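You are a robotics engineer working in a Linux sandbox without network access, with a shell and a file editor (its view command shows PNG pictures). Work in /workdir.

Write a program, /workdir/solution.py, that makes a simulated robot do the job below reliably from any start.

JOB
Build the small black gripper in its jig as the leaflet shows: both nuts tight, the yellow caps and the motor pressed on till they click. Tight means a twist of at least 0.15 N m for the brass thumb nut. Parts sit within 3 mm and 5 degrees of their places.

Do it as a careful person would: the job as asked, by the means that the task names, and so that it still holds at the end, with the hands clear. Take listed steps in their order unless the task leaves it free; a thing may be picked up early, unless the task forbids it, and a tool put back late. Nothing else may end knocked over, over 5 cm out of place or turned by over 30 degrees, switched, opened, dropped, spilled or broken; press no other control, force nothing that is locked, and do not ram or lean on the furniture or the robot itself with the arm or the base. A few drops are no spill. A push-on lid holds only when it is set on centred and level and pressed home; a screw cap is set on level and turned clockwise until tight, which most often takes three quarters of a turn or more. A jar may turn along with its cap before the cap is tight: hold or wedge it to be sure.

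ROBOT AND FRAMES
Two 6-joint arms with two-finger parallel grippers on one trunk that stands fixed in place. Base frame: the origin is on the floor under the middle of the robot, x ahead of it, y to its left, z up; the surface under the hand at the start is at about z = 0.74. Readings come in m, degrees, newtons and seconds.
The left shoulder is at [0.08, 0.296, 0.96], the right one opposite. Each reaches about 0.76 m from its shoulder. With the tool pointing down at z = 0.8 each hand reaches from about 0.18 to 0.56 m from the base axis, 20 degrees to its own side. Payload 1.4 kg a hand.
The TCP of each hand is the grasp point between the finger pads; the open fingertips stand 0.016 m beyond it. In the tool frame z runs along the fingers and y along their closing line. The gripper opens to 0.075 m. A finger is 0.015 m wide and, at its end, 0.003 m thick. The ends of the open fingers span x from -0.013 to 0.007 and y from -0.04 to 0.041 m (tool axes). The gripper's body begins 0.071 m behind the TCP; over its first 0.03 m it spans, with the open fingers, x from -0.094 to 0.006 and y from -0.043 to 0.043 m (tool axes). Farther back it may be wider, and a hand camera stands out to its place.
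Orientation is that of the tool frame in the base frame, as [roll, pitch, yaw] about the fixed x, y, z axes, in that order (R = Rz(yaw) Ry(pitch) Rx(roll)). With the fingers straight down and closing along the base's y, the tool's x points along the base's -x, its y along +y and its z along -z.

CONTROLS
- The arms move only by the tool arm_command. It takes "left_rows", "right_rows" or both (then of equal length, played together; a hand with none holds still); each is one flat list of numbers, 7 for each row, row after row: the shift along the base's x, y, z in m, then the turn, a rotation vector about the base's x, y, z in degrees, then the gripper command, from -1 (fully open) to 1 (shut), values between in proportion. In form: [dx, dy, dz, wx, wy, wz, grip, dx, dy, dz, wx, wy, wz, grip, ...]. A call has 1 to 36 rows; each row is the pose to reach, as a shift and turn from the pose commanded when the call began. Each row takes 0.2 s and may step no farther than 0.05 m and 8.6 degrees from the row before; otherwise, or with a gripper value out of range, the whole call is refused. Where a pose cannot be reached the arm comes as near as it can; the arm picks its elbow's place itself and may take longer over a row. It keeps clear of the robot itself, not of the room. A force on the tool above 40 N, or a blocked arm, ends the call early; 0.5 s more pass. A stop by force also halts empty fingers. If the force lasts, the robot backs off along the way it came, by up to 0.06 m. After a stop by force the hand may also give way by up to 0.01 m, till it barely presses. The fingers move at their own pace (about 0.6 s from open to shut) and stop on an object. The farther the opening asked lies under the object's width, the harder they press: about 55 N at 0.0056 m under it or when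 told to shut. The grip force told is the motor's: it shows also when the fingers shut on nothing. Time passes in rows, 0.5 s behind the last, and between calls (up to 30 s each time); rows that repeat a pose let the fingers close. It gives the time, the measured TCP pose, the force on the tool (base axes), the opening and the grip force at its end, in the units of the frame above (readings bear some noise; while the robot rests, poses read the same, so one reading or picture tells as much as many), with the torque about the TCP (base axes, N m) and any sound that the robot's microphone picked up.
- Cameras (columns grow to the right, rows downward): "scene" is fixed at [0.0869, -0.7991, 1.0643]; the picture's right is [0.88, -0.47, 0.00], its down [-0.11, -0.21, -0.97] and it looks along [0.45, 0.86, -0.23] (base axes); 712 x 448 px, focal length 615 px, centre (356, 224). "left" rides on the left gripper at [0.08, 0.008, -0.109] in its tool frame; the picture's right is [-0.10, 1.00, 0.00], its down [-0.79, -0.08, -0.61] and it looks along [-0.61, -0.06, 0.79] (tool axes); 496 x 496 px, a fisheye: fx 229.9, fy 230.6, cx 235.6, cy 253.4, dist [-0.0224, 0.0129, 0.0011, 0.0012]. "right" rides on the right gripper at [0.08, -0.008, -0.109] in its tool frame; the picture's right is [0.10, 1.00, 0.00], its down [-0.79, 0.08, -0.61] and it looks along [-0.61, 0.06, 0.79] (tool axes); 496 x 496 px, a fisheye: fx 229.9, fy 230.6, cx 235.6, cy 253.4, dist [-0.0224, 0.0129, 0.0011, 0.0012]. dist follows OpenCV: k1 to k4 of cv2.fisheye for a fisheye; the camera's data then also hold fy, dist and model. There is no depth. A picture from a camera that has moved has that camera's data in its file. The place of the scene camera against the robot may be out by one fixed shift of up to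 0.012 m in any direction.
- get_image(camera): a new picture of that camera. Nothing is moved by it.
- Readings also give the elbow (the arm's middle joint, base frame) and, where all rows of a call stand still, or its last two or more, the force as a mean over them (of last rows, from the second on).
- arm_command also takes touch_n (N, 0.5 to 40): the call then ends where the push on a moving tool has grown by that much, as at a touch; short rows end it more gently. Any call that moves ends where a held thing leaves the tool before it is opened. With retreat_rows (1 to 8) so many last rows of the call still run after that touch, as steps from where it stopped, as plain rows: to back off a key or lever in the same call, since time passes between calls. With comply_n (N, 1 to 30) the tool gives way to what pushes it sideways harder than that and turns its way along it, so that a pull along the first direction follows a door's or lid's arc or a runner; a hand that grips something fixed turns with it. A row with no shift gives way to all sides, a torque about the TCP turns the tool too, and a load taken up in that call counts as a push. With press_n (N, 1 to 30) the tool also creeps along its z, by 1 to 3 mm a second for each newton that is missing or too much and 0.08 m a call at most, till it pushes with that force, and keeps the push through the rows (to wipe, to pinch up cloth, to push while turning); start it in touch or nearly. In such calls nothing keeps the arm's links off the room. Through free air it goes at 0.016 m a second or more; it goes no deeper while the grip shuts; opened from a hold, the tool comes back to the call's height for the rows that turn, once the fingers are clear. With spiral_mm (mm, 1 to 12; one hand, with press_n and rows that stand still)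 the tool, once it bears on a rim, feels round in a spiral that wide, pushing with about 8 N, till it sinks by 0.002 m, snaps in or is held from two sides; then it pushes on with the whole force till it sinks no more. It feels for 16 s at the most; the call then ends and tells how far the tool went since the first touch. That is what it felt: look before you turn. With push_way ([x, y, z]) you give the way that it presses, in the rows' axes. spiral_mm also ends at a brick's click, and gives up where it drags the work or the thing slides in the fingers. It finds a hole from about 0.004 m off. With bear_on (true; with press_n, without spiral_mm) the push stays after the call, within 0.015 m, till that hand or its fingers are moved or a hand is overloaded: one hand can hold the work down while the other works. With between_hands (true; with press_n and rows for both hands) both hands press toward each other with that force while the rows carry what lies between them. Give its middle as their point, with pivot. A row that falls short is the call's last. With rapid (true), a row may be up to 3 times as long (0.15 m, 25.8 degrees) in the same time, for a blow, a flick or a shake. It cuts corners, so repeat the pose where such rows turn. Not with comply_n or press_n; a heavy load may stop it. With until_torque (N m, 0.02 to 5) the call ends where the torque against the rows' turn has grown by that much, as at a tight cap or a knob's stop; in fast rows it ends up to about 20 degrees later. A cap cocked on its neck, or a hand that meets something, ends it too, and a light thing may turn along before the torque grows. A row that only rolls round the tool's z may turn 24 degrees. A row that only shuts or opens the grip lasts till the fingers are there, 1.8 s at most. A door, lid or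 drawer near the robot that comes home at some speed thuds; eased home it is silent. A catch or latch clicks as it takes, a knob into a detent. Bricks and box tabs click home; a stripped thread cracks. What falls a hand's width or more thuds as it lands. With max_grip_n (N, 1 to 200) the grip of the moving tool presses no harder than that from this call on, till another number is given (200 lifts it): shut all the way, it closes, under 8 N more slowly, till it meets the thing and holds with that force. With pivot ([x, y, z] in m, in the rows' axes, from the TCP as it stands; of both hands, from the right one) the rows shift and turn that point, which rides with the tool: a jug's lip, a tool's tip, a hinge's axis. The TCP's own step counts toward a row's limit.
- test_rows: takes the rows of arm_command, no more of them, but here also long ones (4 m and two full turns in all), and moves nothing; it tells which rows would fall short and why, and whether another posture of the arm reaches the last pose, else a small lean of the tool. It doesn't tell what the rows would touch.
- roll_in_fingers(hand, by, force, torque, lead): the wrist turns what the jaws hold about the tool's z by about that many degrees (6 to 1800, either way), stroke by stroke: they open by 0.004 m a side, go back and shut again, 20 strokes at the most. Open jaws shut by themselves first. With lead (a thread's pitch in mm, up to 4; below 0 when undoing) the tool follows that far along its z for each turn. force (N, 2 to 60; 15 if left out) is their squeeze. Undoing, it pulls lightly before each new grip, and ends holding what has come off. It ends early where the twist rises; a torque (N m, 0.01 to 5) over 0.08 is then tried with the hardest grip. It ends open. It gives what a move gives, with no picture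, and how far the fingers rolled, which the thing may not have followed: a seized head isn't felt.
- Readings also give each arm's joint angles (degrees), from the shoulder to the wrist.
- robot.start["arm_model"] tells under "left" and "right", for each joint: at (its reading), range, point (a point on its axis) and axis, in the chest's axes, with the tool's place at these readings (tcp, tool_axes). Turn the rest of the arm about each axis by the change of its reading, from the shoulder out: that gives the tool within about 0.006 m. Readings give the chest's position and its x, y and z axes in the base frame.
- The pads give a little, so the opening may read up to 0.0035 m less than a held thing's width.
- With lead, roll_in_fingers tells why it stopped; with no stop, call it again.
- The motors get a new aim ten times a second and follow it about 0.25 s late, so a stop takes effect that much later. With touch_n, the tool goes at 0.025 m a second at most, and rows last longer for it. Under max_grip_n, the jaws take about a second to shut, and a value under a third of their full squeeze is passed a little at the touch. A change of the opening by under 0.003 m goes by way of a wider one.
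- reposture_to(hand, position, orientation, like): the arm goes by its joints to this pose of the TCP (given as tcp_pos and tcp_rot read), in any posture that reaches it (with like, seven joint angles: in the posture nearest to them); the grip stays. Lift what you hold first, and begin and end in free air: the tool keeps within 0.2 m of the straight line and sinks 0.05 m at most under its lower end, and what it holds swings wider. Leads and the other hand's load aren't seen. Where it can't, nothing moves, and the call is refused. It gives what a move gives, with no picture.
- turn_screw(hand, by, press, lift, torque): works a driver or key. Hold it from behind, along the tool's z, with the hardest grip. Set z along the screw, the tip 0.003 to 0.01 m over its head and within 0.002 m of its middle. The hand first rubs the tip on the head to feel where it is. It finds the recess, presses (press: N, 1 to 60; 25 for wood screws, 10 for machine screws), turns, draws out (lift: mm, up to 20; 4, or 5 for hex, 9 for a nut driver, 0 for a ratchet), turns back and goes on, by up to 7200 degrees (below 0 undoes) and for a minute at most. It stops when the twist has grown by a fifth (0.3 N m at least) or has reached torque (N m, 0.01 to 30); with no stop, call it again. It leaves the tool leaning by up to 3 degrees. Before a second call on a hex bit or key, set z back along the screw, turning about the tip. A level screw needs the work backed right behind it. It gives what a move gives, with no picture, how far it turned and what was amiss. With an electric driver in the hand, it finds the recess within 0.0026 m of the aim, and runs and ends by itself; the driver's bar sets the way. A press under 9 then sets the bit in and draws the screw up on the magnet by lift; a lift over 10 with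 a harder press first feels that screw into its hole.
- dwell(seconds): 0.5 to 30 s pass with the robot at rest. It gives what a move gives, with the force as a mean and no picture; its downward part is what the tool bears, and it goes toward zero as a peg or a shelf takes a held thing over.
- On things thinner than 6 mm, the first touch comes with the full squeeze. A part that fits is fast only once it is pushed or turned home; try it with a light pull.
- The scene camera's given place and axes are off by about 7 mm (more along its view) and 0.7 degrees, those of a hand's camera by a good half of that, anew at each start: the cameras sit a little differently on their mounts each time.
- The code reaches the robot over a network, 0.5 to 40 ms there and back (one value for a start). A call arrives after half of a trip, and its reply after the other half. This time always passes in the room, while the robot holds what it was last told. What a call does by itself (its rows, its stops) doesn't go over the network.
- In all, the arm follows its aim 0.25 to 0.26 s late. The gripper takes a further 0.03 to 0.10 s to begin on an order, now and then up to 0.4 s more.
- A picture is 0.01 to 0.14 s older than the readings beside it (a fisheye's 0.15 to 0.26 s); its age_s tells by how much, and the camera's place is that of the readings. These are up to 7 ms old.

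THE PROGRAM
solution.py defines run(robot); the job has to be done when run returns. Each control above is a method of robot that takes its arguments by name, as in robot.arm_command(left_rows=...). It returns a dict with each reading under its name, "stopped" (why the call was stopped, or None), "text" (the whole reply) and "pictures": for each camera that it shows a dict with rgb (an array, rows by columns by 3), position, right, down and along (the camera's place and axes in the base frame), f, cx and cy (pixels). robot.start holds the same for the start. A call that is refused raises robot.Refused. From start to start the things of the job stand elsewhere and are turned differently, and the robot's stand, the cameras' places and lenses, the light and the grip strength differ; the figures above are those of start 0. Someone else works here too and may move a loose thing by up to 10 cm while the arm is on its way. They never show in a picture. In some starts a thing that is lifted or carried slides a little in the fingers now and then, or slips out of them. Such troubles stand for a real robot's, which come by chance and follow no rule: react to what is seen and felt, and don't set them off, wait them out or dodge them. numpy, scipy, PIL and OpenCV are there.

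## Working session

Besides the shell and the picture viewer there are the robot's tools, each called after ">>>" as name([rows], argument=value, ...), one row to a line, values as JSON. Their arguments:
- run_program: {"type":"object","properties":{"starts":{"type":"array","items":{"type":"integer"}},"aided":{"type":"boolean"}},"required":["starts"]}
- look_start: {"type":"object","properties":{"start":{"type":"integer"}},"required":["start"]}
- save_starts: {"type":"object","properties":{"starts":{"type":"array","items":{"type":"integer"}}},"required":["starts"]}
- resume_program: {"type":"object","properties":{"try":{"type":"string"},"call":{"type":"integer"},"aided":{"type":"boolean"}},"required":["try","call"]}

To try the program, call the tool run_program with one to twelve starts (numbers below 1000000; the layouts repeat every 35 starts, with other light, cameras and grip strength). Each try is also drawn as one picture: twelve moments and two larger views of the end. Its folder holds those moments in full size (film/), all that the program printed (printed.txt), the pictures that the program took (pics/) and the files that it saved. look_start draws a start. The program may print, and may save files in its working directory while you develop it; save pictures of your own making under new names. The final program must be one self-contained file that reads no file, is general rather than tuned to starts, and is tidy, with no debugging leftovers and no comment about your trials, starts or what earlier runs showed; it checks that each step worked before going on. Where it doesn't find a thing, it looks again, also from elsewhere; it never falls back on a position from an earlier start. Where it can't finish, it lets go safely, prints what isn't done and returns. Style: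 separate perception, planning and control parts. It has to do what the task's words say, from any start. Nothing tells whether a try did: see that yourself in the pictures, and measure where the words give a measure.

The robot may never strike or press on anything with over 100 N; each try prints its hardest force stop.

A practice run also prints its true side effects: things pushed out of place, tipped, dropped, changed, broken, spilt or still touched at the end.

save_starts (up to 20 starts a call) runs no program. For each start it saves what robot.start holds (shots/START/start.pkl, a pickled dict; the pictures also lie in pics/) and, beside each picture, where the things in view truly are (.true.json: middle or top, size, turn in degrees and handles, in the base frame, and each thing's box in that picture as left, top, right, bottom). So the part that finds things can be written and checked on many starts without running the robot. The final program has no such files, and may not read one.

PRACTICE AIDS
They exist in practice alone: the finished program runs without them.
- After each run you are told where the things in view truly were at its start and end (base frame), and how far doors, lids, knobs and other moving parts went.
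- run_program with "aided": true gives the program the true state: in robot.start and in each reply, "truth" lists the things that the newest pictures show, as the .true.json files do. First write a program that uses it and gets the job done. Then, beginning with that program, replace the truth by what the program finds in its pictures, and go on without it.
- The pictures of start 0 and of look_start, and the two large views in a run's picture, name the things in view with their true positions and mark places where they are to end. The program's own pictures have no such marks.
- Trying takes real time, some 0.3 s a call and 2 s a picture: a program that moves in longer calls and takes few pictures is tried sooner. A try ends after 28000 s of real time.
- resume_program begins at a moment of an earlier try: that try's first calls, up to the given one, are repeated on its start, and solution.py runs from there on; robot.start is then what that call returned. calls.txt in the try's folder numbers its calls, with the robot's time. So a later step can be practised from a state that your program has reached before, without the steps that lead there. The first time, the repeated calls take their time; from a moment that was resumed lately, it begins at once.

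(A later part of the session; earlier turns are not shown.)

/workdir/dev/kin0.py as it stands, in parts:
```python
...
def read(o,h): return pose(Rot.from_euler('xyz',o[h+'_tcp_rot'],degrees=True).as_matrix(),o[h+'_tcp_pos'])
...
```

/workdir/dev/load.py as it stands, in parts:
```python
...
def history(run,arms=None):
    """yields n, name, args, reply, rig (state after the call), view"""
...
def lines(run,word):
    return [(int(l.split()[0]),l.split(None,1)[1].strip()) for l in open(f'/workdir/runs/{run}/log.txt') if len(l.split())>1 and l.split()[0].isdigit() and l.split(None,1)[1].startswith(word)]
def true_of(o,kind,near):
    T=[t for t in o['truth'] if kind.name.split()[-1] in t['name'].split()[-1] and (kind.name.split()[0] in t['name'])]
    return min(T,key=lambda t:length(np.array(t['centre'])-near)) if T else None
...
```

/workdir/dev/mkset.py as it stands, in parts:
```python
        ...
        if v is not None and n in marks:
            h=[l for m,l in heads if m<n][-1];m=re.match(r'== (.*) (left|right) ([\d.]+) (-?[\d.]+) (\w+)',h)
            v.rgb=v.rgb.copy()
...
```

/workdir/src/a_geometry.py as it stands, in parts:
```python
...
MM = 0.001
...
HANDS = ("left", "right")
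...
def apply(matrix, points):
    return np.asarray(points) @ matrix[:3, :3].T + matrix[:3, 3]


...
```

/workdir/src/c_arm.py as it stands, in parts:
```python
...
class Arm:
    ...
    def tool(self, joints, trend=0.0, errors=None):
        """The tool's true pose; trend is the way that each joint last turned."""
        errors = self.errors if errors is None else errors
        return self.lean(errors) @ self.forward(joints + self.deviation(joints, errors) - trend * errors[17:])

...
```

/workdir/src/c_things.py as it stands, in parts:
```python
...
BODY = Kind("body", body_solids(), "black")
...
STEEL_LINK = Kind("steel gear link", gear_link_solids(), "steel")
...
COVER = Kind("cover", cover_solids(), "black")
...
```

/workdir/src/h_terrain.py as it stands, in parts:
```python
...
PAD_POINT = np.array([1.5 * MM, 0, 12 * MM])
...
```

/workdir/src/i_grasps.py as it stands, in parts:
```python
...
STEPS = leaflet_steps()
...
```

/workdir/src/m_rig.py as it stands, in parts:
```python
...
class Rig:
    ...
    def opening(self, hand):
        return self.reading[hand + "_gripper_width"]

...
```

View /tmp/a.png

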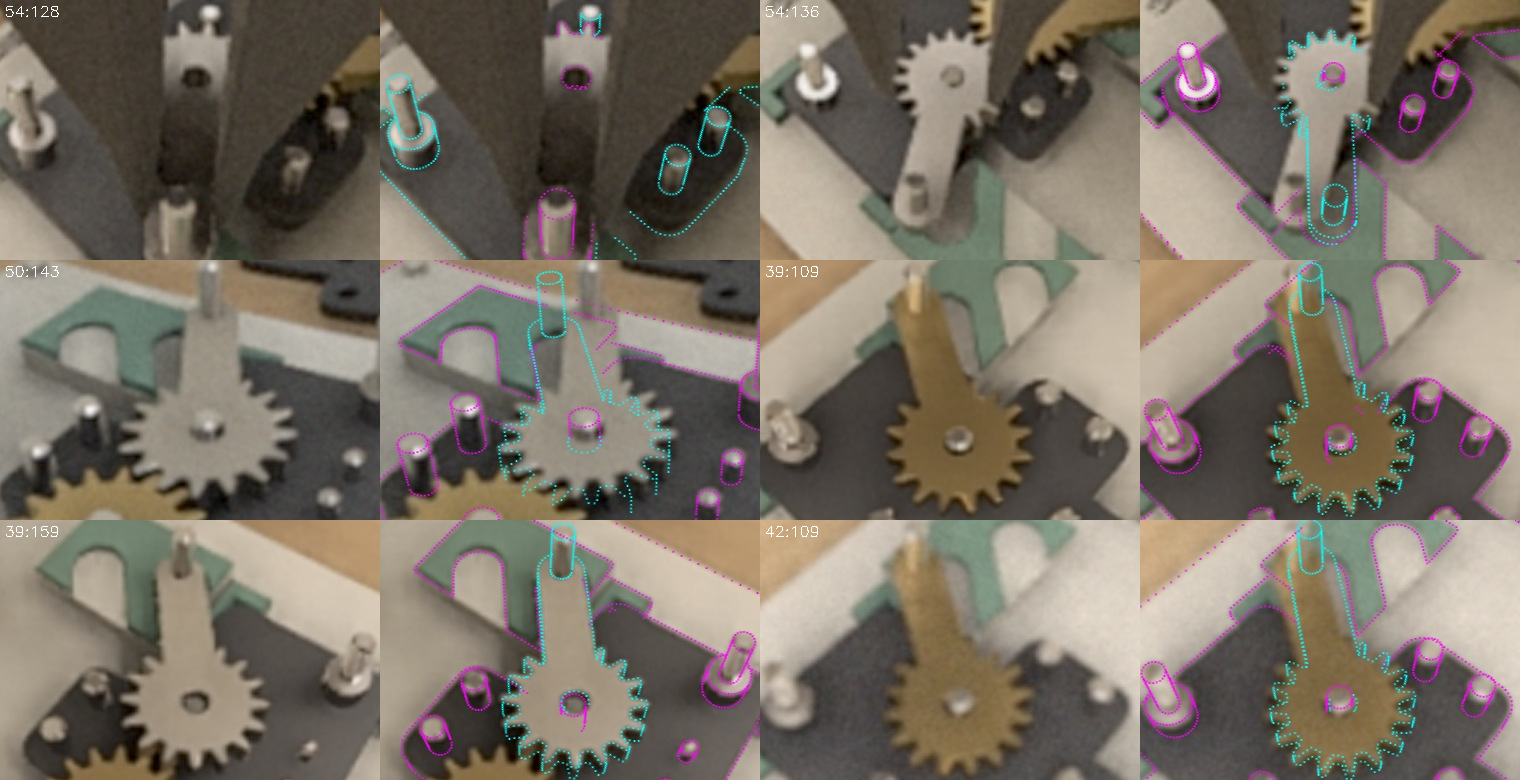

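```bash
cd /workdir && python - <<'EOF'
exec(open('/workdir/dev/load.py').read())
for run,nd,kind in (('024_start42',551,COVER),('024_start43',54,BODY),('024_start52',102,STEEL_LINK)):
  print(run,[l for n,l in lines(run,'[t=') if n==nd][0][:28],end=' ')
  for n,name,k,o,rig,v in history(run):
    if nd-5<=n<=nd and v is None:
        h=[h for h in HANDS if h+'_rows' in k][0];print(n,'t%.1f'%o['time_s'],len(k[h+'_rows'])//7,(apply(rig.tool(h),PAD_POINT)/MM-(0,0,740)).round(),'%.0f'%(rig.opening(h)/MM),end=' | ')
    if v is not None and n>nd-6:
        t=true_of(o,kind,0);print('\n   ',n,t and (t['centre'],t['yaw'],t['tilt']),end=' ')
        if n>nd and t: break
  print()
EOF
dev/pk 024_start51 "left nut" 9 | head -14; dev/pk 024_start51 "right pad" 26;  dev/pk 024_start38 "right gear cap"; dev/pk 024_start43 "left finger"
```

```text
024_start42 [t=951] stopped in row 7 (le 546 t944.0 5 [317.  19.  11.] 68 | 547 t945.7 6 [319.  18.   5.] 68 | 548 t946.9 3 [319.  18.   6.] 68 | 549 t948.2 4 [318.  18.   6.] 53 | 
    550 ([0.304, -0.015, 0.743], -121.0, 0) 551 t950.6 7 [317.  20.  56.] 0 | 
    553 ([0.304, -0.012, 0.743], -122.0, 0) 
024_start43 [t=83] stopped in row 7 (lef 49 t76.5 5 [563. 270.  32.] 43 | 50 t78.0 5 [564. 270.  17.] 43 | 51 t79.3 4 [565. 271.  10.] 43 | 52 t80.7 4 [565. 271.  10.] 29 | 
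    53 ([0.598, 0.274, 0.758], -83.0, 0) 54 t82.8 7 [564. 270.  56.] 0 | 
    56 ([0.593, 0.274, 0.758], -83.0, 0) 
024_start52 [t=160] stopped in row 3 (ri 97 t155.0 6 [ 717. -195.    6.] 27 | 98 t156.1 3 [ 718. -196.    6.] 27 | 99 t157.4 4 [ 718. -196.    7.] 12 | 
    100 ([0.732, -0.197, 0.752], 171.0, 0) 101 t159.3 7 [ 712. -197.   49.] 3 | 102 t160.5 21 [ 707. -171.   67.] 0 | 
    104 ([0.706, -0.198, 0.752], -176.0, 0) 
737 == left nut left 23.50 17.00 True 1.09
747 shut 22.30 [.4 0 1.7 0 -.2 0] [1.5 0 1.5 -.1 .2 0] .73 TRUE [-4.7 10.7 .9 -10.2 0]
751 watch [1.5 .1 1.4 -.1 .9 0] .64 TRUE [-7.0 12.4 .5 -11.1 0] seat [-.4 1.4 0] cam [-.2 -1.0 .9]
753 watch [1.4 .1 1.4 -.1 .8 0] .73 TRUE [-7.4 12.4 .3 -10.3 1.0] seat [.1 1.4 0] cam [.1 -1.1 .2]
(1.1 0 4.3 y-.1) (.5 -.6 4.2 y.1) (0 .8 4.8 y.1) (-.3 -.7 4.6 y-.1) (0 .8 5.0 y0) (1.8 0 4.9 y.1) (1.1 -.3 5.1 y0) (1.5 -.7 5.3 y-.1) 851 setback the part does not go on
857 set [-.2 -.1 -4.3 0 -.1 0] 21.80
861 == left nut left 23.50 24.00 True 1.29
870 shut 21.40 [-.5 0 1.8 0 -.2 0] [.2 .1 1.5 0 .3 0] .72 TRUE [-5.1 10.9 .7 -17.0 0]
874 watch [-.1 .1 1.5 0 1.1 0] .57 TRUE [-7.1 12.6 .4 -17.3 1.0] seat [0 1.2 0] cam [.4 -1.4 1.5]
876 watch [.1 .1 1.4 0 1.0 0] .61 TRUE [-7.6 12.6 .5 -17.0 1.0] seat [.6 1.6 0] cam [-1.2 -.5 -.2]
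(-.5 -.2 4.5 y.2) (-1.2 .7 4.1 y.2) (.2 -.6 4.0 y0) (.7 0 4.6 y0) (.2 -1.3 4.0 y0) (1.0 .1 4.4 y.2) (-.7 -.2 3.8 y0) (-.5 1.2 3.7 y.1) 974 setback the part does not go on
980 set [1.4 -1.2 -3.2 -.1 -.4 .1] 21.30
984 == left nut left 23.50 10.00 True 1.36
993 shut 21.30 [-.2 0 1.5 0 0 0] [0 0 1.3 0 .6 0] .65 TRUE [-4.1 11.2 .5 -20.1 0]
540 == right pad right 15.00 45.00 True 2.61
550 shut 13.90 [-.1 0 2.0 0 -.3 0] [2.5 .1 1.9 0 .6 -.3] .50 TRUE [1.4 15.0 .8 2.5 0]
554 watch [2.9 0 1.7 .1 1.3 -.4] .53 TRUE [-4.0 17.1 -.4 1.7 0] seat [.2 0 0] cam [-.4 .3 .2]
556 watch [3.1 0 1.8 0 .9 -.5] .49 TRUE [-3.9 16.6 -1.5 1.9 1.0] seat [.3 -.2 0] cam [0 -.7 -1.8]
(1.5 -1.0 14.9 y-.4) 559 stir -1.00 1.50 1.00 [4.9 .3 14.1 -.2 -1.5 -.3]
560 stir -1.00 3 1.00 [4.4 1.7 14.0 -.1 -1.6 -.7]
561 stir -1.00 5 1.00 [3.5 1.4 13.2 -.4 -1.2 -.4]
562 stir -1.00 8 1.00 [2.9 1.7 11.4 -.1 -1.2 -.6]
562 setback the part does not go down
568 set [.1 0 -3.3 0 .2 -.1] 13.90
572 == right pad right 15.00 50.00 True 2.98
581 shut 13.90 [-1.5 0 -.1 0 0 0] [-3.3 .2 .4 0 1.1 .1] .51 TRUE [1.6 14.3 .4 2.0 0]
585 watch [-4.7 .2 .3 0 2.7 .1] .70 TRUE [-1.6 17.0 .4 1.5 1.0] seat [.1 1.3 0] cam [-.2 0 .7]
587 watch [-4.8 .1 .4 0 2.7 .1] .72 TRUE [-1.0 17.4 -.1 2.2 2.0] seat [0 1.5 0] cam [.3 .2 .7]
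(2.0 .1 18.5 y-.3) (2.0 -.6 17.3 y-.3) (2.6 0 18.2 y-.3) (2.0 .4 18.3 y-.5) (1.7 .6 18.1 y-.2) (1.9 1.6 18.1 y-.3) (1.5 -.1 17.7 y-.4) (3.1 .3 18.0 y-.2) (3.0 -.5 18.2 y-.5) (2.3 .5 17.9 y-.2) (2.1 .9 18.5 y-.1) (2.0 .6 18.0 y-.3) (1.5 -.4 17.1 y-.2) (2.5 -.3 17.7 y-.5) (1.9 1.0 18.7 y-.2) (1.7 -.4 16.9 y-.3) (.8 -.5 17.8 y-.3) (3.2 -1.1 18.4 y-.6) (2.8 1.5 18.0 y-.1) (2.0 .8 17.7 y-.4) (2.9 0 17.9 y-.5) (1.5 -.1 17.7 y-.4) (2.0 .8 18.2 y-.4) (2.0 -.9 17.6 y-.4) (-2.5 -.4 9.3 y-.1) 686 stir -1.00 1.50 1.00 [2.2 1.2 .8 0 -.6 .1]
691 seated [.6 .5 .2 .4 -.5 .2] .62 TRUE [-4.9 17.6 .7 1.8 0]
430 == right gear cap left 13.60 -20.00 False inf
430 Traceback (most recent call last):
299 == left finger left 14.80 -20.00 False inf
299 Traceback (most recent call last):
```

```bash
cd /workdir && python - <<'EOF'
exec(open('/workdir/dev/load.py').read())
import re,os
rows=collections.defaultdict(list)
for d in sorted(glob.glob('/workdir/runs/024*')):
    run=os.path.basename(d);H=lines(run,'==')
    for n,l in lines(run,'peck'):
        h=[x for m,x in H if m<n][-1];m=re.match(r'== (.*) (left|right) ([\d.]+) (-?[\d.]+) (\w+)',h);st=STEPS[m[1]]
        x=np.array(re.findall(r'-?[\d.]+',l),float);rows[st.kind.name.split()[-1],x[8]<st.depth/MM-3].append(np.r_[x,float(m[4]),x[8]-st.depth/MM])
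np.set_printoptions(precision=1)
for k,v in sorted(rows.items()):
    v=np.array(v);print(k[0],int(k[1]),len(v),'off sd',v[:,:3].std(0),'near sd',v[:,3:6].std(0),'reached-off',(v[:,6:8]-v[:,:2]).mean(0),(v[:,6:8]-v[:,:2]).std(0),'h',np.percentile(v[:,10],[0,10,50,90,100]))
for n,l in lines('024_start51','peck'):
    if 587<n<640: print(re.sub(' +',' ',l[5:]),end=' | ')
EOF
```

```text
body 1 12 off sd [0. 0. 0.] near sd [0.7 0.5 1.2] reached-off [ 0.9 -0.5] [0.4 0.3] h [-6.5 -5.7 -5.  -4.4 -4.3]
cap 0 13 off sd [0.4 0.  0. ] near sd [0.6 0.7 1.3] reached-off [2.  0.5] [0.7 0.7] h [-0.8 -0.4  0.4  1.2  1.3]
cap 1 43 off sd [0.5 0.  0. ] near sd [0.7 0.6 1.2] reached-off [-0.4 -0.2] [0.8 0.8] h [-10.5  -8.   -6.9  -5.5  -4. ]
cover 0 1 off sd [0. 0. 0.] near sd [0. 0. 0.] reached-off [1.8 1.9] [0. 0.] h [-0.4 -0.4 -0.4 -0.4 -0.4]
cover 1 9 off sd [0.3 0.  0. ] near sd [0.8 0.5 1.4] reached-off [-0.2 -0.1] [0.6 1.2] h [-14.1 -12.4 -11.   -7.9  -5.5]
finger 0 87 off sd [2.3 1.2 0.2] near sd [0.6 0.5 1.2] reached-off [2.1 0.3] [0.9 0.8] h [-1.9 -1.2  0.7  1.9  2.6]
finger 1 22 off sd [0.5 0.2 0. ] near sd [0.6 0.6 1.3] reached-off [-0.6  0.1] [0.9 0.7] h [-14.2 -13.2 -10.7  -6.6  -5.9]
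link 0 3 off sd [0. 0. 0.] near sd [0.9 0.5 0.6] reached-off [2.2 0.3] [1.7 1.6] h [0.3 0.3 0.4 0.9 1. ]
link 1 48 off sd [0.2 0.  0. ] near sd [0.7 0.7 1.8] reached-off [-0.5  0.1] [0.8 0.8] h [-11.8 -11.2  -9.2  -7.3  -3.3]
nut 0 55 off sd [2.7 1.2 0. ] near sd [0.7 0.6 1.2] reached-off [0.7 0.7] [0.8 0.7] h [-2.7 -2.1 -1.2 -0.7  0.6]
nut 1 11 off sd [0.7 0.  0. ] near sd [0.6 0.4 1.7] reached-off [-0.7 -0.2] [0.7 1. ] h [-8.2 -7.  -6.3 -5.5 -3.5]
pad 0 33 off sd [2.2 1.1 0.2] near sd [0.7 0.6 1.5] reached-off [ 2.1 -0.1] [0.6 0.8] h [-1.4 -1.1 -0.1  0.5  1.8]
pad 1 19 off sd [1.1 0.3 0. ] near sd [0.5 0.5 1.2] reached-off [-1.4 -0.2] [1.  1.6] h [-14.6 -12.7 -11.1  -6.9  -3.1]
pinion 0 102 off sd [1.9 0.8 0. ] near sd [0.6 0.4 1.2] reached-off [1.3 0.6] [1.  1.1] h [-1.2 -0.6  0.3  1.2  1.9]
pinion 1 12 off sd [2.7 0.7 0. ] near sd [0.7 0.5 1.3] reached-off [0.9 0.3] [1.  0.7] h [-7.5 -7.2 -6.2 -5.8 -5.7]
sensor 0 2 off sd [0. 0. 0.] near sd [0.1 0.  1. ] reached-off [ 2.3 -2.5] [0.2 0.1] h [-0.7 -0.5  0.4  1.3  1.5]
sensor 1 12 off sd [0.4 0.  0. ] near sd [0.6 0.7 1.1] reached-off [-0.2  0.2] [0.6 0.4] h [-8.6 -7.  -6.5 -5.8 -5.6]
[0.0 0.0 0.0] [ 0.1 1.0 -1.1] [ 2.0 0.1 18.5] | [-1.0 0.0 0.0] [0.4 0.4 0.8] [ 1.0 -0.5 17.3] | [-1.5 0.0 0.0] [0.0 0.2 1.1] [ 1.1 0.1 18.2] | [0.0 0.5 0.0] [ 0.5 0.2 -0.2] [ 2.0 1.0 18.3] | [-2.5 0.0 0.0] [0.5 0.3 1.0] [-0.8 0.7 18.1] | [-0.5 -1.0 0.0] [ 0.2 -1.2 -0.0] [ 1.3 0.7 18.1] | [ 3.0 -0.5 0.0] [ 0.6 -0.2 2.4] [ 4.5 -0.6 17.7] | [-2.0 -1.0 0.0] [0.5 0.3 1.3] [ 1.1 -0.6 18.0] | [-2.5 1.0 0.0] [-0.1 0.4 0.1] [ 0.5 0.6 18.2] | [-3.5 -0.5 0.0] [-0.4 -0.5 -1.8] [-1.2 0.1 17.9] | [ 0.5 -1.5 0.0] [ 0.7 -0.4 0.6] [ 2.5 -0.5 18.5] | [-0.5 2.0 0.0] [ 1.0 -0.3 1.1] [ 1.5 2.6 18.0] | [3.5 1.0 0.0] [0.9 0.7 1.4] [ 5.0 0.6 17.1] | 
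```

```bash
cd /workdir; ls; wc -l src/*.py; cat dev/build.py; cat dev/harness.py; cat dev/x1.py
```

```text
dev
old
pics
runs
shots
solution.py
src
start0
  105 src/a_geometry.py
  190 src/b_shape.py
   97 src/c_arm.py
  158 src/c_things.py
  198 src/d_vision.py
  137 src/e_calibrate.py
  161 src/f_detect.py
   61 src/g_bench.py
   63 src/h_terrain.py
  191 src/i_grasps.py
   57 src/j_routes.py
  121 src/m_rig.py
  376 src/n_builder.py
 1915 total
import glob,sys
s=''.join(open(f).read() for f in sorted(glob.glob('/workdir/src/*.py'),key=lambda f:f.replace('c_arm','c_u')))
for extra in sys.argv[1:]: s+=open(f'/workdir/dev/{extra}.py').read()
open('/workdir/solution.py','w').write(s.rstrip()+'\n')

# ---- development harness (not part of the final program) ----
import pickle as _pk, time as _time, os as _os, glob as _glob, json as _json, traceback as _tb
np.set_printoptions(precision=1, suppress=True, linewidth=220, floatmode='fixed')
U = np.r_[[MM] * 3, [DEG] * 3]
_log = None; _rec = None
def DEBUG(*a, **k):
    if a: print('%3d' % _rec.n, *[('%.2f' % v if isinstance(v, float) else v) for v in a], file=_log, flush=True)
    if 'fit' in k:
        v, sights, x = k['fit']
        if _ov.get('n') != _rec.n:
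            _ov.update(n=_rec.n, L=[])
        _ov['L'].append(np.vstack([s.project(x) for s in sights] + [np.zeros((0, 2))]))
        if len(sights) == 1 and sights[0].shape is not JIG.shape: _ov.update(c=v.project(apply(sights[0].pose_of(x), sights[0].shape.middle)), sc=3 if sights[0].shape.radius < 0.04 else 2)
        c, sc = _ov.get('c', (240, 240)), _ov.get('sc', 2)
        M = np.array([[-sc, 0, 190 + sc * c[0]], [0, -sc, 120 + sc * c[1]]], float)
        im = cv2.warpAffine(v.rgb[..., ::-1], M, (380, 260), flags=cv2.INTER_CUBIC); im = (255 * (im / 255.) ** 0.7).astype('u1'); raw = im.copy()
        for P, col in zip(_ov['L'], ((255, 0, 255), (255, 255, 0), (0, 255, 0), (0, 0, 255))):
            for q in P @ M[:, :2].T + M[:, 2]: cv2.circle(im, tuple(np.round(q * 8).astype(int)), 3, col, -1, cv2.LINE_AA, 3)
        cv2.imwrite('fit%04d.jpg' % _rec.n, np.hstack([raw, im]), [cv2.IMWRITE_JPEG_QUALITY, 93])
_ov = {}
def TRUE(thing):
    T = _rec.last.get('truth') or []
    T = T.get('things', []) if isinstance(T, dict) else T
    T = [t for t in T if thing.kind.name.split()[-1] in t['name'].split()[-1]]
    if not T: return ''
    t = min(T, key=lambda t: length(np.array(t['centre']) - thing.middle))
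    return 'TRUE %s' % np.r_[(t['centre'] - thing.middle) / MM, wrapped(t['yaw'] - yaw_of(thing.place) / DEG, thing.kind.period / DEG or 360), t.get('tilt', 0)]
class _P(_pk.Pickler):
    def persistent_id(s, o):
        if isinstance(o, Kind): return ('kind', o.name)
        if isinstance(o, _Rec): return ('robot', 0)
        if isinstance(o, type) and globals().get(o.__name__) is o and o.__module__ == Kind.__module__: return ('class', o.__name__)
class _Un(_pk.Unpickler):
    def persistent_load(s, p):
        if p[0] == 'robot': return _rec
        if p[0] == 'class': return globals()[p[1]]
        return [k for k in globals().values() if isinstance(k, Kind) and k.name == p[1]][0]
class _Rec:
    def __init__(s, robot):
        s._r = robot; s.start = robot.start; s.Refused = robot.Refused; s.n = 0; s.last = robot.start
        s._f = open('calls.pkl', 'wb'); _pk.dump(('start', {}, robot.start), s._f)
    def __getattr__(s, name):
        if name.startswith('_'): raise AttributeError(name)
        def call(**k):
            o = getattr(s._r, name)(**k); s.n += 1
            _pk.dump((name, k, o), s._f); s._f.flush(); s.last = o
            if name != 'get_image':
                extra = [l for l in o['text'].split('\n') if not l.startswith(('left_', 'right_', 'chest', 'time', 'stops so far')) and 'joints allow' not in l]
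                if extra: DEBUG('   [t=%.0f]' % o.get('time_s', 0), ' | '.join(extra)[:400])
            return o
        return call
def _key(o): return '%s_%s' % ('_'.join('%.3f' % v for v in o['left_tcp_pos']), '_'.join('%.3f' % v for v in o['right_tcp_pos']))
def SAVE(b, tag, *extra):
    if 'time_s' not in _rec.last: b.rig.reading = _rec.dwell(seconds=0.5)
    o = _rec.last
    with open('state%04d.pkl' % _rec.n, 'wb') as f: _P(f).dump((_rec.n, b, extra))
    with open('/workdir/runs/index.txt', 'a') as f: print(_os.path.abspath('state%04d.pkl' % _rec.n), *o['left_tcp_pos'], *o['right_tcp_pos'], o['time_s'] * 1e-4, file=f)
    DEBUG('SAVED', tag, 't=%.0f' % o['time_s'])
def run(robot):
    global _log, _rec
    cv2.setNumThreads(1); t = _time.time(); _log = open('log.txt', 'w'); _rec = _Rec(robot); o = robot.start
    try:
        if o['time_s'] > 0:
            rows = [l.split() for l in open('/workdir/runs/index.txt')][::-1]
            gap, f = min((length(np.array(r[1:], float) - np.r_[o['left_tcp_pos'], o['right_tcp_pos'], o['time_s'] * 1e-4]), r[0]) for r in rows)
            if 'STATE' in globals(): gap, f = 1, STATE
            _rec.n, b, extra = _Un(open(f, 'rb')).load(); DEBUG('resumed', f, gap * 1000); b.rig.heard = []
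            if gap > 0.0015:
                b.rig.reading = o; _rec.n += 1000
                for h in HANDS: b.rig.aim[h] = b.rig._read_pose(h); b.rig.joints[h] = b.arms[h].backward(b.rig.aim[h])
            for l, t_ in b.built.items(): t_.place = b.jig.place @ STEPS[l].seat
        else:
            b, extra = Builder(_rec), (); b.survey(); SAVE(b, 'survey')
        experiment(b, *extra)
    except Exception:
        DEBUG(_tb.format_exc()); print(_tb.format_exc()[-90:])
    print('real %.0f cpu %.0f' % (_time.time() - t, _time.process_time()))
def experiment(b):
    for step in STEPS.values():
        if step.label not in b.built: b.do_step(step); SAVE(b, step.label)
```

```bash
cd /workdir; cat src/n_builder.py
```

```text
# ======================================================================================
# Control: doing the job
# ======================================================================================

SLIP_GRIP, SLIP_TWIST, TIGHT_TWIST, MOST_TURNS = 20, 0.15, 0.35, 10


class Hunch:
    """How likely a seat lies off where it was seen: ahead, aside, and turned (all in mm)."""

    def __init__(self, spread):
        self.offsets = lattice(*[(4 * size, 0.5) if size > 0.1 else None for size in spread])
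        self.belief = (1 + length(self.offsets / spread) ** 2 / 4) ** -3.5

    def best(self):
        return self.offsets[self.belief.argmax()]

    def rule_out(self, offset):
        self.belief *= 1 - 0.6 * np.exp(-0.5 * length(self.offsets - offset) ** 2)


class Load:
    """A part in a hand: where it sits in the fingers, and where against the hand's reckoned pose."""

    def __init__(self, part, grasp, in_hand):
        self.part, self.grasp, self.hand = part, grasp, grasp.hand
        self.pivot = pose(PAD_POINT, tool_rotation(0, grasp.tilt).T)
        settled = self.slip(in_hand) * (1, 0, 1, 0, 1, grasp.round)
        self.in_hand = self.reckoned = self.pivot @ nudged(np.eye(4), settled) @ inverse(grasp.tool @ self.pivot)

    def slip(self, in_hand):
        """How the part sits against the plan: ahead, aside and up, and turned about these."""
        return difference(inverse(self.pivot) @ in_hand @ self.grasp.tool @ self.pivot, np.eye(4))

    def seen_in(self, view, ahead, up, pitch):
        """The part's pose in the hand as the view shows it, given how far off it may be (mm, degrees)."""
        hand = view.camera @ inverse(view.arm.mount())
        yaw = 0.01 if self.part.kind.period == 0 else 4 if self.grasp.round else 0.8
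        spread = np.array([ahead, 0.5, up, 0.4, pitch, yaw]) * UNITS
        seen = fit_thing(view, Freedom(Thing(self.part.kind, hand @ self.in_hand), spread, hand @ self.pivot))
        return inverse(hand) @ seen.place, seen.score

    def tool_for(self, place, height):
        return raised(place, height) @ inverse(self.reckoned)


class Builder:
    """Keeps track of where everything is, and works through the leaflet."""

    def __init__(self, robot):
        self.rig = Rig(robot)
        self.arms = self.rig.arms
        self.jig, self.loose, self.built, self.load = None, [], {}, None

    def terrain(self, without=None):
        return Terrain(self.surroundings, [self.jig, *self.built.values(), *(part for part in self.loose if part is not without)])

    def survey(self):
        rig, views = self.rig, []
        for poses in survey_poses(self.arms):
            rig.follow({hand: [tool] for hand, tool in poses.items()})
            views += [rig.look(hand) for hand in HANDS]
        self.jig = Thing(JIG, calibrate(self.arms, views))
        close_ups = []
        for hand, arm in self.arms.items():
            rig.follow({OTHER[hand]: [rest_pose(self.arms[OTHER[hand]])]})
            for tool in calibration_poses(arm, self.jig):
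                rig.follow({hand: [tool]})
                close_ups.append(rig.look(hand))
        self.jig.place = calibrate(self.arms, views + close_ups, self.jig.place)
        wanted = collections.Counter(step.kind for step in STEPS.values())
        self.loose = find_parts(views, Grid((0.16, -0.7), (0.86, 0.7), 2 * MM), wanted, [self.jig])
        self.table, self.surroundings = survey_surroundings(views, Terrain.COARSE, self.loose + [self.jig])

    def limb(self, hand):
        return cKDTree(limb_points(self.arms[hand], self.rig.tool(hand)))

    def travel(self, hand, goals, load=None):
        """Moves the hand to the first of the goals to which there is a free way."""
        rig, terrain = self.rig, self.terrain(load and load.part)
        points = hand_points(round(max(rig.grip[hand], rig.opening(hand)) / MM))
        if load:
            points = np.vstack([points, apply(load.in_hand, load.part.kind.shape.sole[::3])])
        for goal in itertools.islice(goals, 12):
            route = plan_route(self.arms[hand], terrain, rig.tool(hand), goal, points, self.limb(OTHER[hand]))
            if route:
                rig.lag[hand] = np.zeros(6)
                return rig.follow({hand: route}, 0.7 if load else 1.0)
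        raise Setback("there is no free way")

    def park(self, hand):
        rest = rest_pose(self.arms[hand])
        self.rig.grip[hand] = FULL_OPENING
        if length(self.rig.tool(hand)[:3, 3] - rest[:3, 3]) > 0.02:
            self.travel(hand, [rest])

    def search(self, part, hand):
        arm, views = self.arms[hand], []
        reach = np.clip(length(part.middle[:2] - arm.base[:2]) - 0.02, 0.27, 0.48)
        self.rig.grip[hand] = FULL_OPENING
        for swing in (-18, 18):
            self.travel(hand, [arm.station(arm.bearing(part.middle) + swing * DEG, reach, 0.18, 20 * DEG)])
            views.append(self.rig.look(hand))
        taken = [self.jig] + [other for other in self.loose if other is not part]
        found = find_parts(views, Grid(part.middle[:2] - 0.2, part.middle[:2] + 0.2, 2 * MM), {part.kind: 1}, taken)
        DEBUG("search", [(thing.middle / MM, thing.score) for thing in found])
        if not found:
            raise RuntimeError("not found")
        part.place = found[0].place

    def touch_table(self, hand, tool):
        """Lowers the finger tips from just above the pose until they touch. Returns the height that they read."""
        for depth in (4 * MM, 9 * MM):
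            error = self.rig.ease(hand, raised(tool, -depth), 0.08)
            DEBUG("touch", error / U)
            if error[2] < -2.5 * MM:
                break
        self.rig.relax(hand)
        return apply(self.rig.tool(hand), FINGER_TIP)[:, 2].min()

    def pick(self, part, transfer):
        rig, grasp, hand = self.rig, transfer.grasp, transfer.grasp.hand
        part.place = raised(transfer.source, TABLE - transfer.source[2, 3])
        self.park(OTHER[hand])
        rig.grip[hand] = FULL_OPENING
        self.travel(hand, [raised(part.place @ grasp.tool, HOVER)])
        view = rig.look(hand)
        place, support = fit_upright(part.kind, part.place, [view], 5 * MM, 0.7 * MM)
        DEBUG("hover", difference(place, part.place)[[0, 1, 2, 5]] / U[[0, 1, 2, 5]], support)
        if support < 0.35:
            self.search(part, hand)
            raise Setback("the part has been moved")
        part.place = place
        terrain, lowest = self.terrain(), raised(place @ grasp.tool, -grasp.level)
        openings = [opening for opening in (grasp.opening(14 * MM), grasp.opening(28 * MM))
                    if grasp.level < 4 * MM or terrain.clearance(lowest[None], hand_points(round(opening / MM)))[0] > 1]
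        rig.grip[hand] = openings[0] if openings else grasp.opening(14 * MM)
        target = lowest if openings else place @ grasp.tool
        for height, speed, learn in ((0.022, 0.3, 0.6), (0.008, 0.12, 0.4)):
            rig.ease(hand, raised(target, height), speed, learn)
        if openings:
            floor = self.touch_table(hand, target)
            place, _ = fit_upright(part.kind, raised(place, floor - place[2, 3]), [view], 4 * MM, 0.05 * MM, 0.1)
            DEBUG("floor", (floor - TABLE) / MM, difference(place @ grasp.tool, rig.tool(hand)) / U)
        if grasp.level:
            rig.ease(hand, place @ grasp.tool, 0.08)
        elif length(difference(place @ grasp.tool, rig.tool(hand))[:2]) > 2.5 * MM:
            rig.ease(hand, raised(place @ grasp.tool, 0.006), 0.08, 0.5)
            place = raised(place, self.touch_table(hand, place @ grasp.tool) - place[2, 3])
        rig.set_grip(hand, 0.0)
        if not -3 * MM < rig.opening(hand) - grasp.width < 1.5 * MM:
            DEBUG("shut", rig.opening(hand) / MM)
            rig.set_grip(hand, min(rig.opening(hand) + 12 * MM, FULL_OPENING))
            rig.ease(hand, raised(place @ grasp.tool, HOVER), 0.3)
            raise Setback("the grasp failed")
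        load = self.load = Load(part, grasp, inverse(rig.tool(hand)) @ place)
        load.doubt = 0.4 if openings else 1.5
        before = load.slip(load.in_hand)
        load.in_hand, support = load.seen_in(rig.look(hand), 1.5, load.doubt, 0.5)
        load.reckoned = load.in_hand
        DEBUG("shut", rig.opening(hand) / MM, before / U, load.slip(load.in_hand) / U, support, TRUE(Thing(part.kind, rig.tool(hand) @ load.in_hand)))
        rig.ease(hand, raised(place @ grasp.tool, HOVER), 0.3)
        return load

    def find_seat(self, step, view, hidden_by=()):
        labels = sorted({"body", *(base for base, _ in step.anchors)} & set(self.built))
        bases = fit_work(view, self.jig, [self.built[label] for label in labels], [*self.built.values(), *hidden_by])
        return seat_on(step, self.jig, dict(zip(labels, bases)))

    def inspect(self, step, load):
        """Looks where the part is in the hand, and the hand against the work. Returns the seat."""
        view, tool = self.rig.look(load.hand), self.rig.tool(load.hand)
        in_hand, support = load.seen_in(view, 1, load.doubt, 1)
        seat = self.find_seat(step, view, [Thing(step.kind, tool @ in_hand)])
        load.reckoned = inverse(tool) @ view.camera @ inverse(view.arm.mount()) @ in_hand
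        DEBUG("watch", load.slip(in_hand) / U, support, TRUE(Thing(step.kind, tool @ in_hand)), "seat",
              (difference(inverse(self.jig.place) @ seat, step.seat) / U)[[0, 1, 5]], "cam", difference(tool @ load.reckoned, tool @ in_hand)[:3] / MM)
        return seat

    def set_down(self, load, place):
        rig, hand = self.rig, load.hand
        self.travel(hand, [load.tool_for(place, HOVER)], load)
        rig.ease(hand, load.tool_for(place, 0.012), 0.25, 0.6)
        DEBUG("set", rig.ease(hand, load.tool_for(place, -0.004), 0.08) / U, rig.opening(hand) / MM)
        self.let_go(load)
        load.part.place = place

    def let_go(self, load):
        rig, hand = self.rig, load.hand
        rig.relax(hand)
        self.load = None
        rig.set_grip(hand, load.grasp.opening(6 * MM))
        rig.ease(hand, raised(rig.tool(hand), 0.015), 0.1)
        rig.ease(hand, raised(rig.tool(hand), HOVER - 0.015), 0.3)

    def gap(self, load, goal):
        """How far the held part is from the goal."""
        return difference(self.rig.tool(load.hand) @ load.reckoned, goal)

    def stir(self, load, goal, height, force, radius, turn, rows):
        """Lowers the part to the height and pushes with the force, while working it round in a spiral."""
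        rig, hand = self.rig, load.hand
        swells, phases = np.r_[np.linspace(0.15, 1, rows - 2), 0.5, 0][:, None], 0.95 * np.arange(rows)
        ways = np.c_[np.cos(phases), np.sin(phases), np.zeros(rows)]
        steps = swells * np.c_[radius * ways, turn * np.sin(0.6 * phases)[:, None] * UP]
        aims = rig.aim_for(hand, np.array([load.tool_for(nudged(goal, step), height) for step in steps]))
        forces = force * np.minimum(np.arange(1, rows + 1) / 3, 1)[:, None] * (0.5 * np.minimum(swells * radius / (2 * MM), 1) * ways - UP)
        strain = self.arms[hand].strain(rig.joints[hand], goal[:3, 3], forces)
        rig.play({hand: np.vstack([rig.paced(hand, aims[-1:], 0.05), aims + strain])})
        DEBUG("stir", height / MM, force, radius / MM, self.gap(load, goal) / U)
        return self.gap(load, goal)[2]

    def feel_on(self, step, load, turn):
        """Pecks at the seat until the part goes over its pins. Returns the seat as it was felt."""
        rig, hand, rim = self.rig, load.hand, step.kind.shape.radius
        goal = self.inspect(step, load) @ turn
        hunch, axes = Hunch((1.5, 0.8, 0.5 if step.kind.period else 0.1)), rot_z(yaw_of(rig.tool(hand) @ load.pivot))
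        rig.ease(hand, load.tool_for(goal, step.depth + 0.009), 0.06, 0.5)
        goal = self.inspect(step, load) @ turn
        for count in range(25):
            offset = hunch.best()
            aim = nudged(goal, np.r_[axes[:, :2] @ offset[:2], 0, 0, offset[2] / rim] * MM)
            if count:
                rig.ease(hand, load.tool_for(aim, step.depth + 0.018), 0.12)
                rig.ease(hand, load.tool_for(aim, step.depth + 0.008), 0.08, 0.3)
            near = rig.ease(hand, load.tool_for(aim, step.depth + 0.003), 0.04)
            height = self.stir(load, aim, step.depth - 0.003, 1.5, 1.5 * MM, 0.7 * MM / rim * bool(step.kind.period), 9)
            gap = self.gap(load, goal)
            DEBUG("peck", offset, near[:3] / MM, (axes.T @ gap[:3]) / MM)
            if height < step.depth - 3 * MM:
                return nudged(goal, gap * (1, 1, 0, 0, 0, 1))
            hunch.rule_out(offset)
            hunch.rule_out(np.r_[(axes.T @ gap[:3])[:2], gap[5] * rim] / MM)
        raise Setback("the part does not go on")

    def push_home(self, step, load, goal):
        """Works the part down its pins. Returns whether it has arrived."""
        clicks = step.kind in (CAP, MOTOR)
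        for force in (1.5, 3, 5, 8):
            if clicks and self.rig.has_heard("snap"):
                break
            turn = 1.5 * MM / step.kind.shape.radius if force > 2 else 0
            height = self.stir(load, nudged(goal, self.gap(load, goal) * (0.7, 0.7, 0, 0, 0, 0.7)), -MM, force, MM, turn, 10)
            if not clicks and height < 2 * MM:
                break
        return self.rig.has_heard("snap") if clicks else height < 4.5 * MM

    def draw_off(self, load):
        """Lifts the held part gently off whatever it has gone over."""
        rig, hand = self.rig, load.hand
        rig.relax(hand)
        start = rig.tool(hand)
        rig.ease(hand, raised(start, 0.02), 0.04)
        rig.ease(hand, raised(start, HOVER), 0.2)

    def insert(self, step, load, goal):
        rig, hand = self.rig, load.hand
        turn = inverse(self.jig.place @ step.seat) @ goal
        self.travel(hand, [load.tool_for(goal, HOVER)], load)
        rig.ease(hand, load.tool_for(goal, step.depth + 0.018), 0.2, 0.6)
        rig.heard.clear()
        goal = self.feel_on(step, load, turn)
        if not self.push_home(step, load, goal):
            SAVE(self, "stuck", step.label, load, goal)
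            raise Setback("the part does not go down")
        if step.kind is NUT:
            self.start_thread(load, goal)
        self.let_go(load)
        self.check_seat(step, hand, turn)

    def check_seat(self, step, hand, offset):
        view = self.rig.look(hand)
        seat = self.find_seat(step, view, [Thing(step.kind, self.jig.place @ step.seat @ offset)]) @ offset
        seen = fit_thing(view, Freedom(Thing(step.kind, seat), np.array([0.5, 0.5, 2.5, 1, 1, 1.5]) * UNITS), [self.jig, *self.built.values()])
        DEBUG("seated", difference(seen.place, seat) / U, seen.score, TRUE(Thing(step.kind, seat)))
        return view.reckoned_camera() @ inverse(view.camera) @ seat

    def swing(self, hand, grasp, places, force=0.0):
        """Carries the hand round with the nut's poses, bearing down with the force. Returns the twist on it."""
        arm, axis = self.arms[hand], places[0][:3, 3]
        aims = [joints + arm.strain(joints, axis, -force * UP) for joints in arm.joints_for(places @ grasp.tool)]
        self.rig.play({hand: self.rig.paced(hand, aims, 1.1)})
        return self.rig.twist(hand, axis)

    def start_thread(self, load, goal):
        """Gives the nut a first turn before it is let go."""
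        felt = pose((self.rig.tool(load.hand) @ inverse(load.grasp.tool))[:3, 3])
        for places in free_strokes(self.arms, self.terrain(load.part), load.grasp, felt):
            turns = np.array([wrapped(yaw_of(goal) - yaw_of(place)) for place in places])
            if ((turns > 0) & (turns < 15 * DEG)).any():
                DEBUG("first", self.swing(load.hand, load.grasp, places[(turns > 0) & (turns < 45 * DEG)], 1.5))

    def tighten(self, grasp, place):
        """Turns the nut by small steps in a hard grip. Returns whether it has become tight."""
        hand, twist = grasp.hand, 0.0
        self.swing(hand, grasp, place @ [flat_pose(0, 0, 0, 12 * DEG)])
        self.rig.set_grip(hand, 0.0, max_grip_n=200)
        for yaw in np.arange(9, -25, -3) * DEG:
            twist = self.swing(hand, grasp, place @ [flat_pose(0, 0, 0, yaw)], 1.0)
            DEBUG("tighten", yaw / DEG, twist, self.rig.opening(hand) / MM)
            if twist > TIGHT_TWIST:
                break
        self.rig.set_grip(hand, grasp.opening(NUT_SPARE))
        return twist > TIGHT_TWIST

    def screw_down(self, step, part):
        """Runs the nut down stroke by stroke, in a grip so light that it slips when the nut is down."""
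        rig, halfway = self.rig, pose(-THREAD / 2 * UP)
        grasp, places = plan_stroke(self.arms, self.terrain(part), self.jig.place @ step.seat @ halfway)
        if len(places) < 7:
            raise Setback("there is no room to turn the nut")
        hand, middle = grasp.hand, len(places) // 2
        DEBUG("stroke", hand, grasp.tilt / DEG, len(places) * 7 - 7)
        self.park(OTHER[hand])
        rig.grip[hand] = FULL_OPENING
        self.travel(hand, [raised(places[middle] @ grasp.tool, HOVER)])
        places[:, :3, 3] = (self.check_seat(step, hand, np.eye(4)) @ halfway)[:3, 3]
        rig.grip[hand] = grasp.opening(NUT_SPARE)
        for height, speed in ((0.025, 0.3), (0, 0.12)):
            rig.ease(hand, raised(places[middle] @ grasp.tool, height), speed)
        for _ in range(MOST_TURNS * 360 // (7 * len(places) - 7)):
            self.swing(hand, grasp, places[middle::-1])
            rig.set_grip(hand, 0.0, max_grip_n=SLIP_GRIP)
            twist = self.swing(hand, grasp, places[1:middle + 1], 1.0)
            DEBUG("turn", twist, rig.opening(hand) / MM, rig.reading[hand + "_grasp_force"], difference(rig.tool(hand) @ inverse(grasp.tool), places[middle]) / U)
            if twist < SLIP_TWIST:
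                self.swing(hand, grasp, places[middle + 1:], 1.0)
            rig.set_grip(hand, grasp.opening(NUT_SPARE))
            if twist < SLIP_TWIST:
                self.swing(hand, grasp, places[:middle - 1:-1])
            elif self.tighten(grasp, places[middle]):
                break
        else:
            raise RuntimeError("the nut does not get tight")
        rig.ease(hand, raised(rig.tool(hand), HOVER), 0.2)
        self.check_seat(step, hand, halfway @ halfway)

    def set_on(self, step):
        """Brings a part to the step's seat, trying again after setbacks. Returns the part."""
        avoid = []
        for attempt in range(8):
            seat = self.jig.place @ step.seat
            plans = [(*plan_transfer(self.arms, self.terrain(part), self.table, part, seat, avoid), part)
                     for part in self.loose if part.kind is step.kind]
            cost, transfer, part = min(plans, key=lambda plan: plan[0])
            DEBUG("==", step.label, transfer.grasp.hand, transfer.grasp.width / MM, transfer.grasp.tilt / DEG, transfer.final, cost)
            assert cost < np.inf
            try:
                load = self.pick(part, transfer)
                if transfer.final:
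                    self.insert(step, load, transfer.goal)
                    return part
                self.set_down(load, transfer.goal)
            except Dropped:
                self.load = None
                SAVE(self, "dropped", step.label, part, transfer.grasp.hand)
                DEBUG("at", self.rig.tool(transfer.grasp.hand)[:3, 3] / MM)
                part.place = flat_pose(*self.rig.tool(transfer.grasp.hand)[:2, 3], TABLE)
                self.search(part, transfer.grasp.hand)
            except Setback as setback:
                DEBUG("setback", setback)
                if self.load:
                    avoid.append(transfer.grasp)
                    assert len(avoid) < 3
                    self.draw_off(self.load)
                    self.set_down(self.load, part.place)
        raise RuntimeError("gave up")

    def do_step(self, step):
        part, seat = self.set_on(step), self.jig.place @ step.seat
        if step.kind is NUT:
            self.screw_down(step, part)
            seat = raised(seat, -THREAD)
        self.loose.remove(part)
        self.built[step.label] = Thing(step.kind, seat)
```

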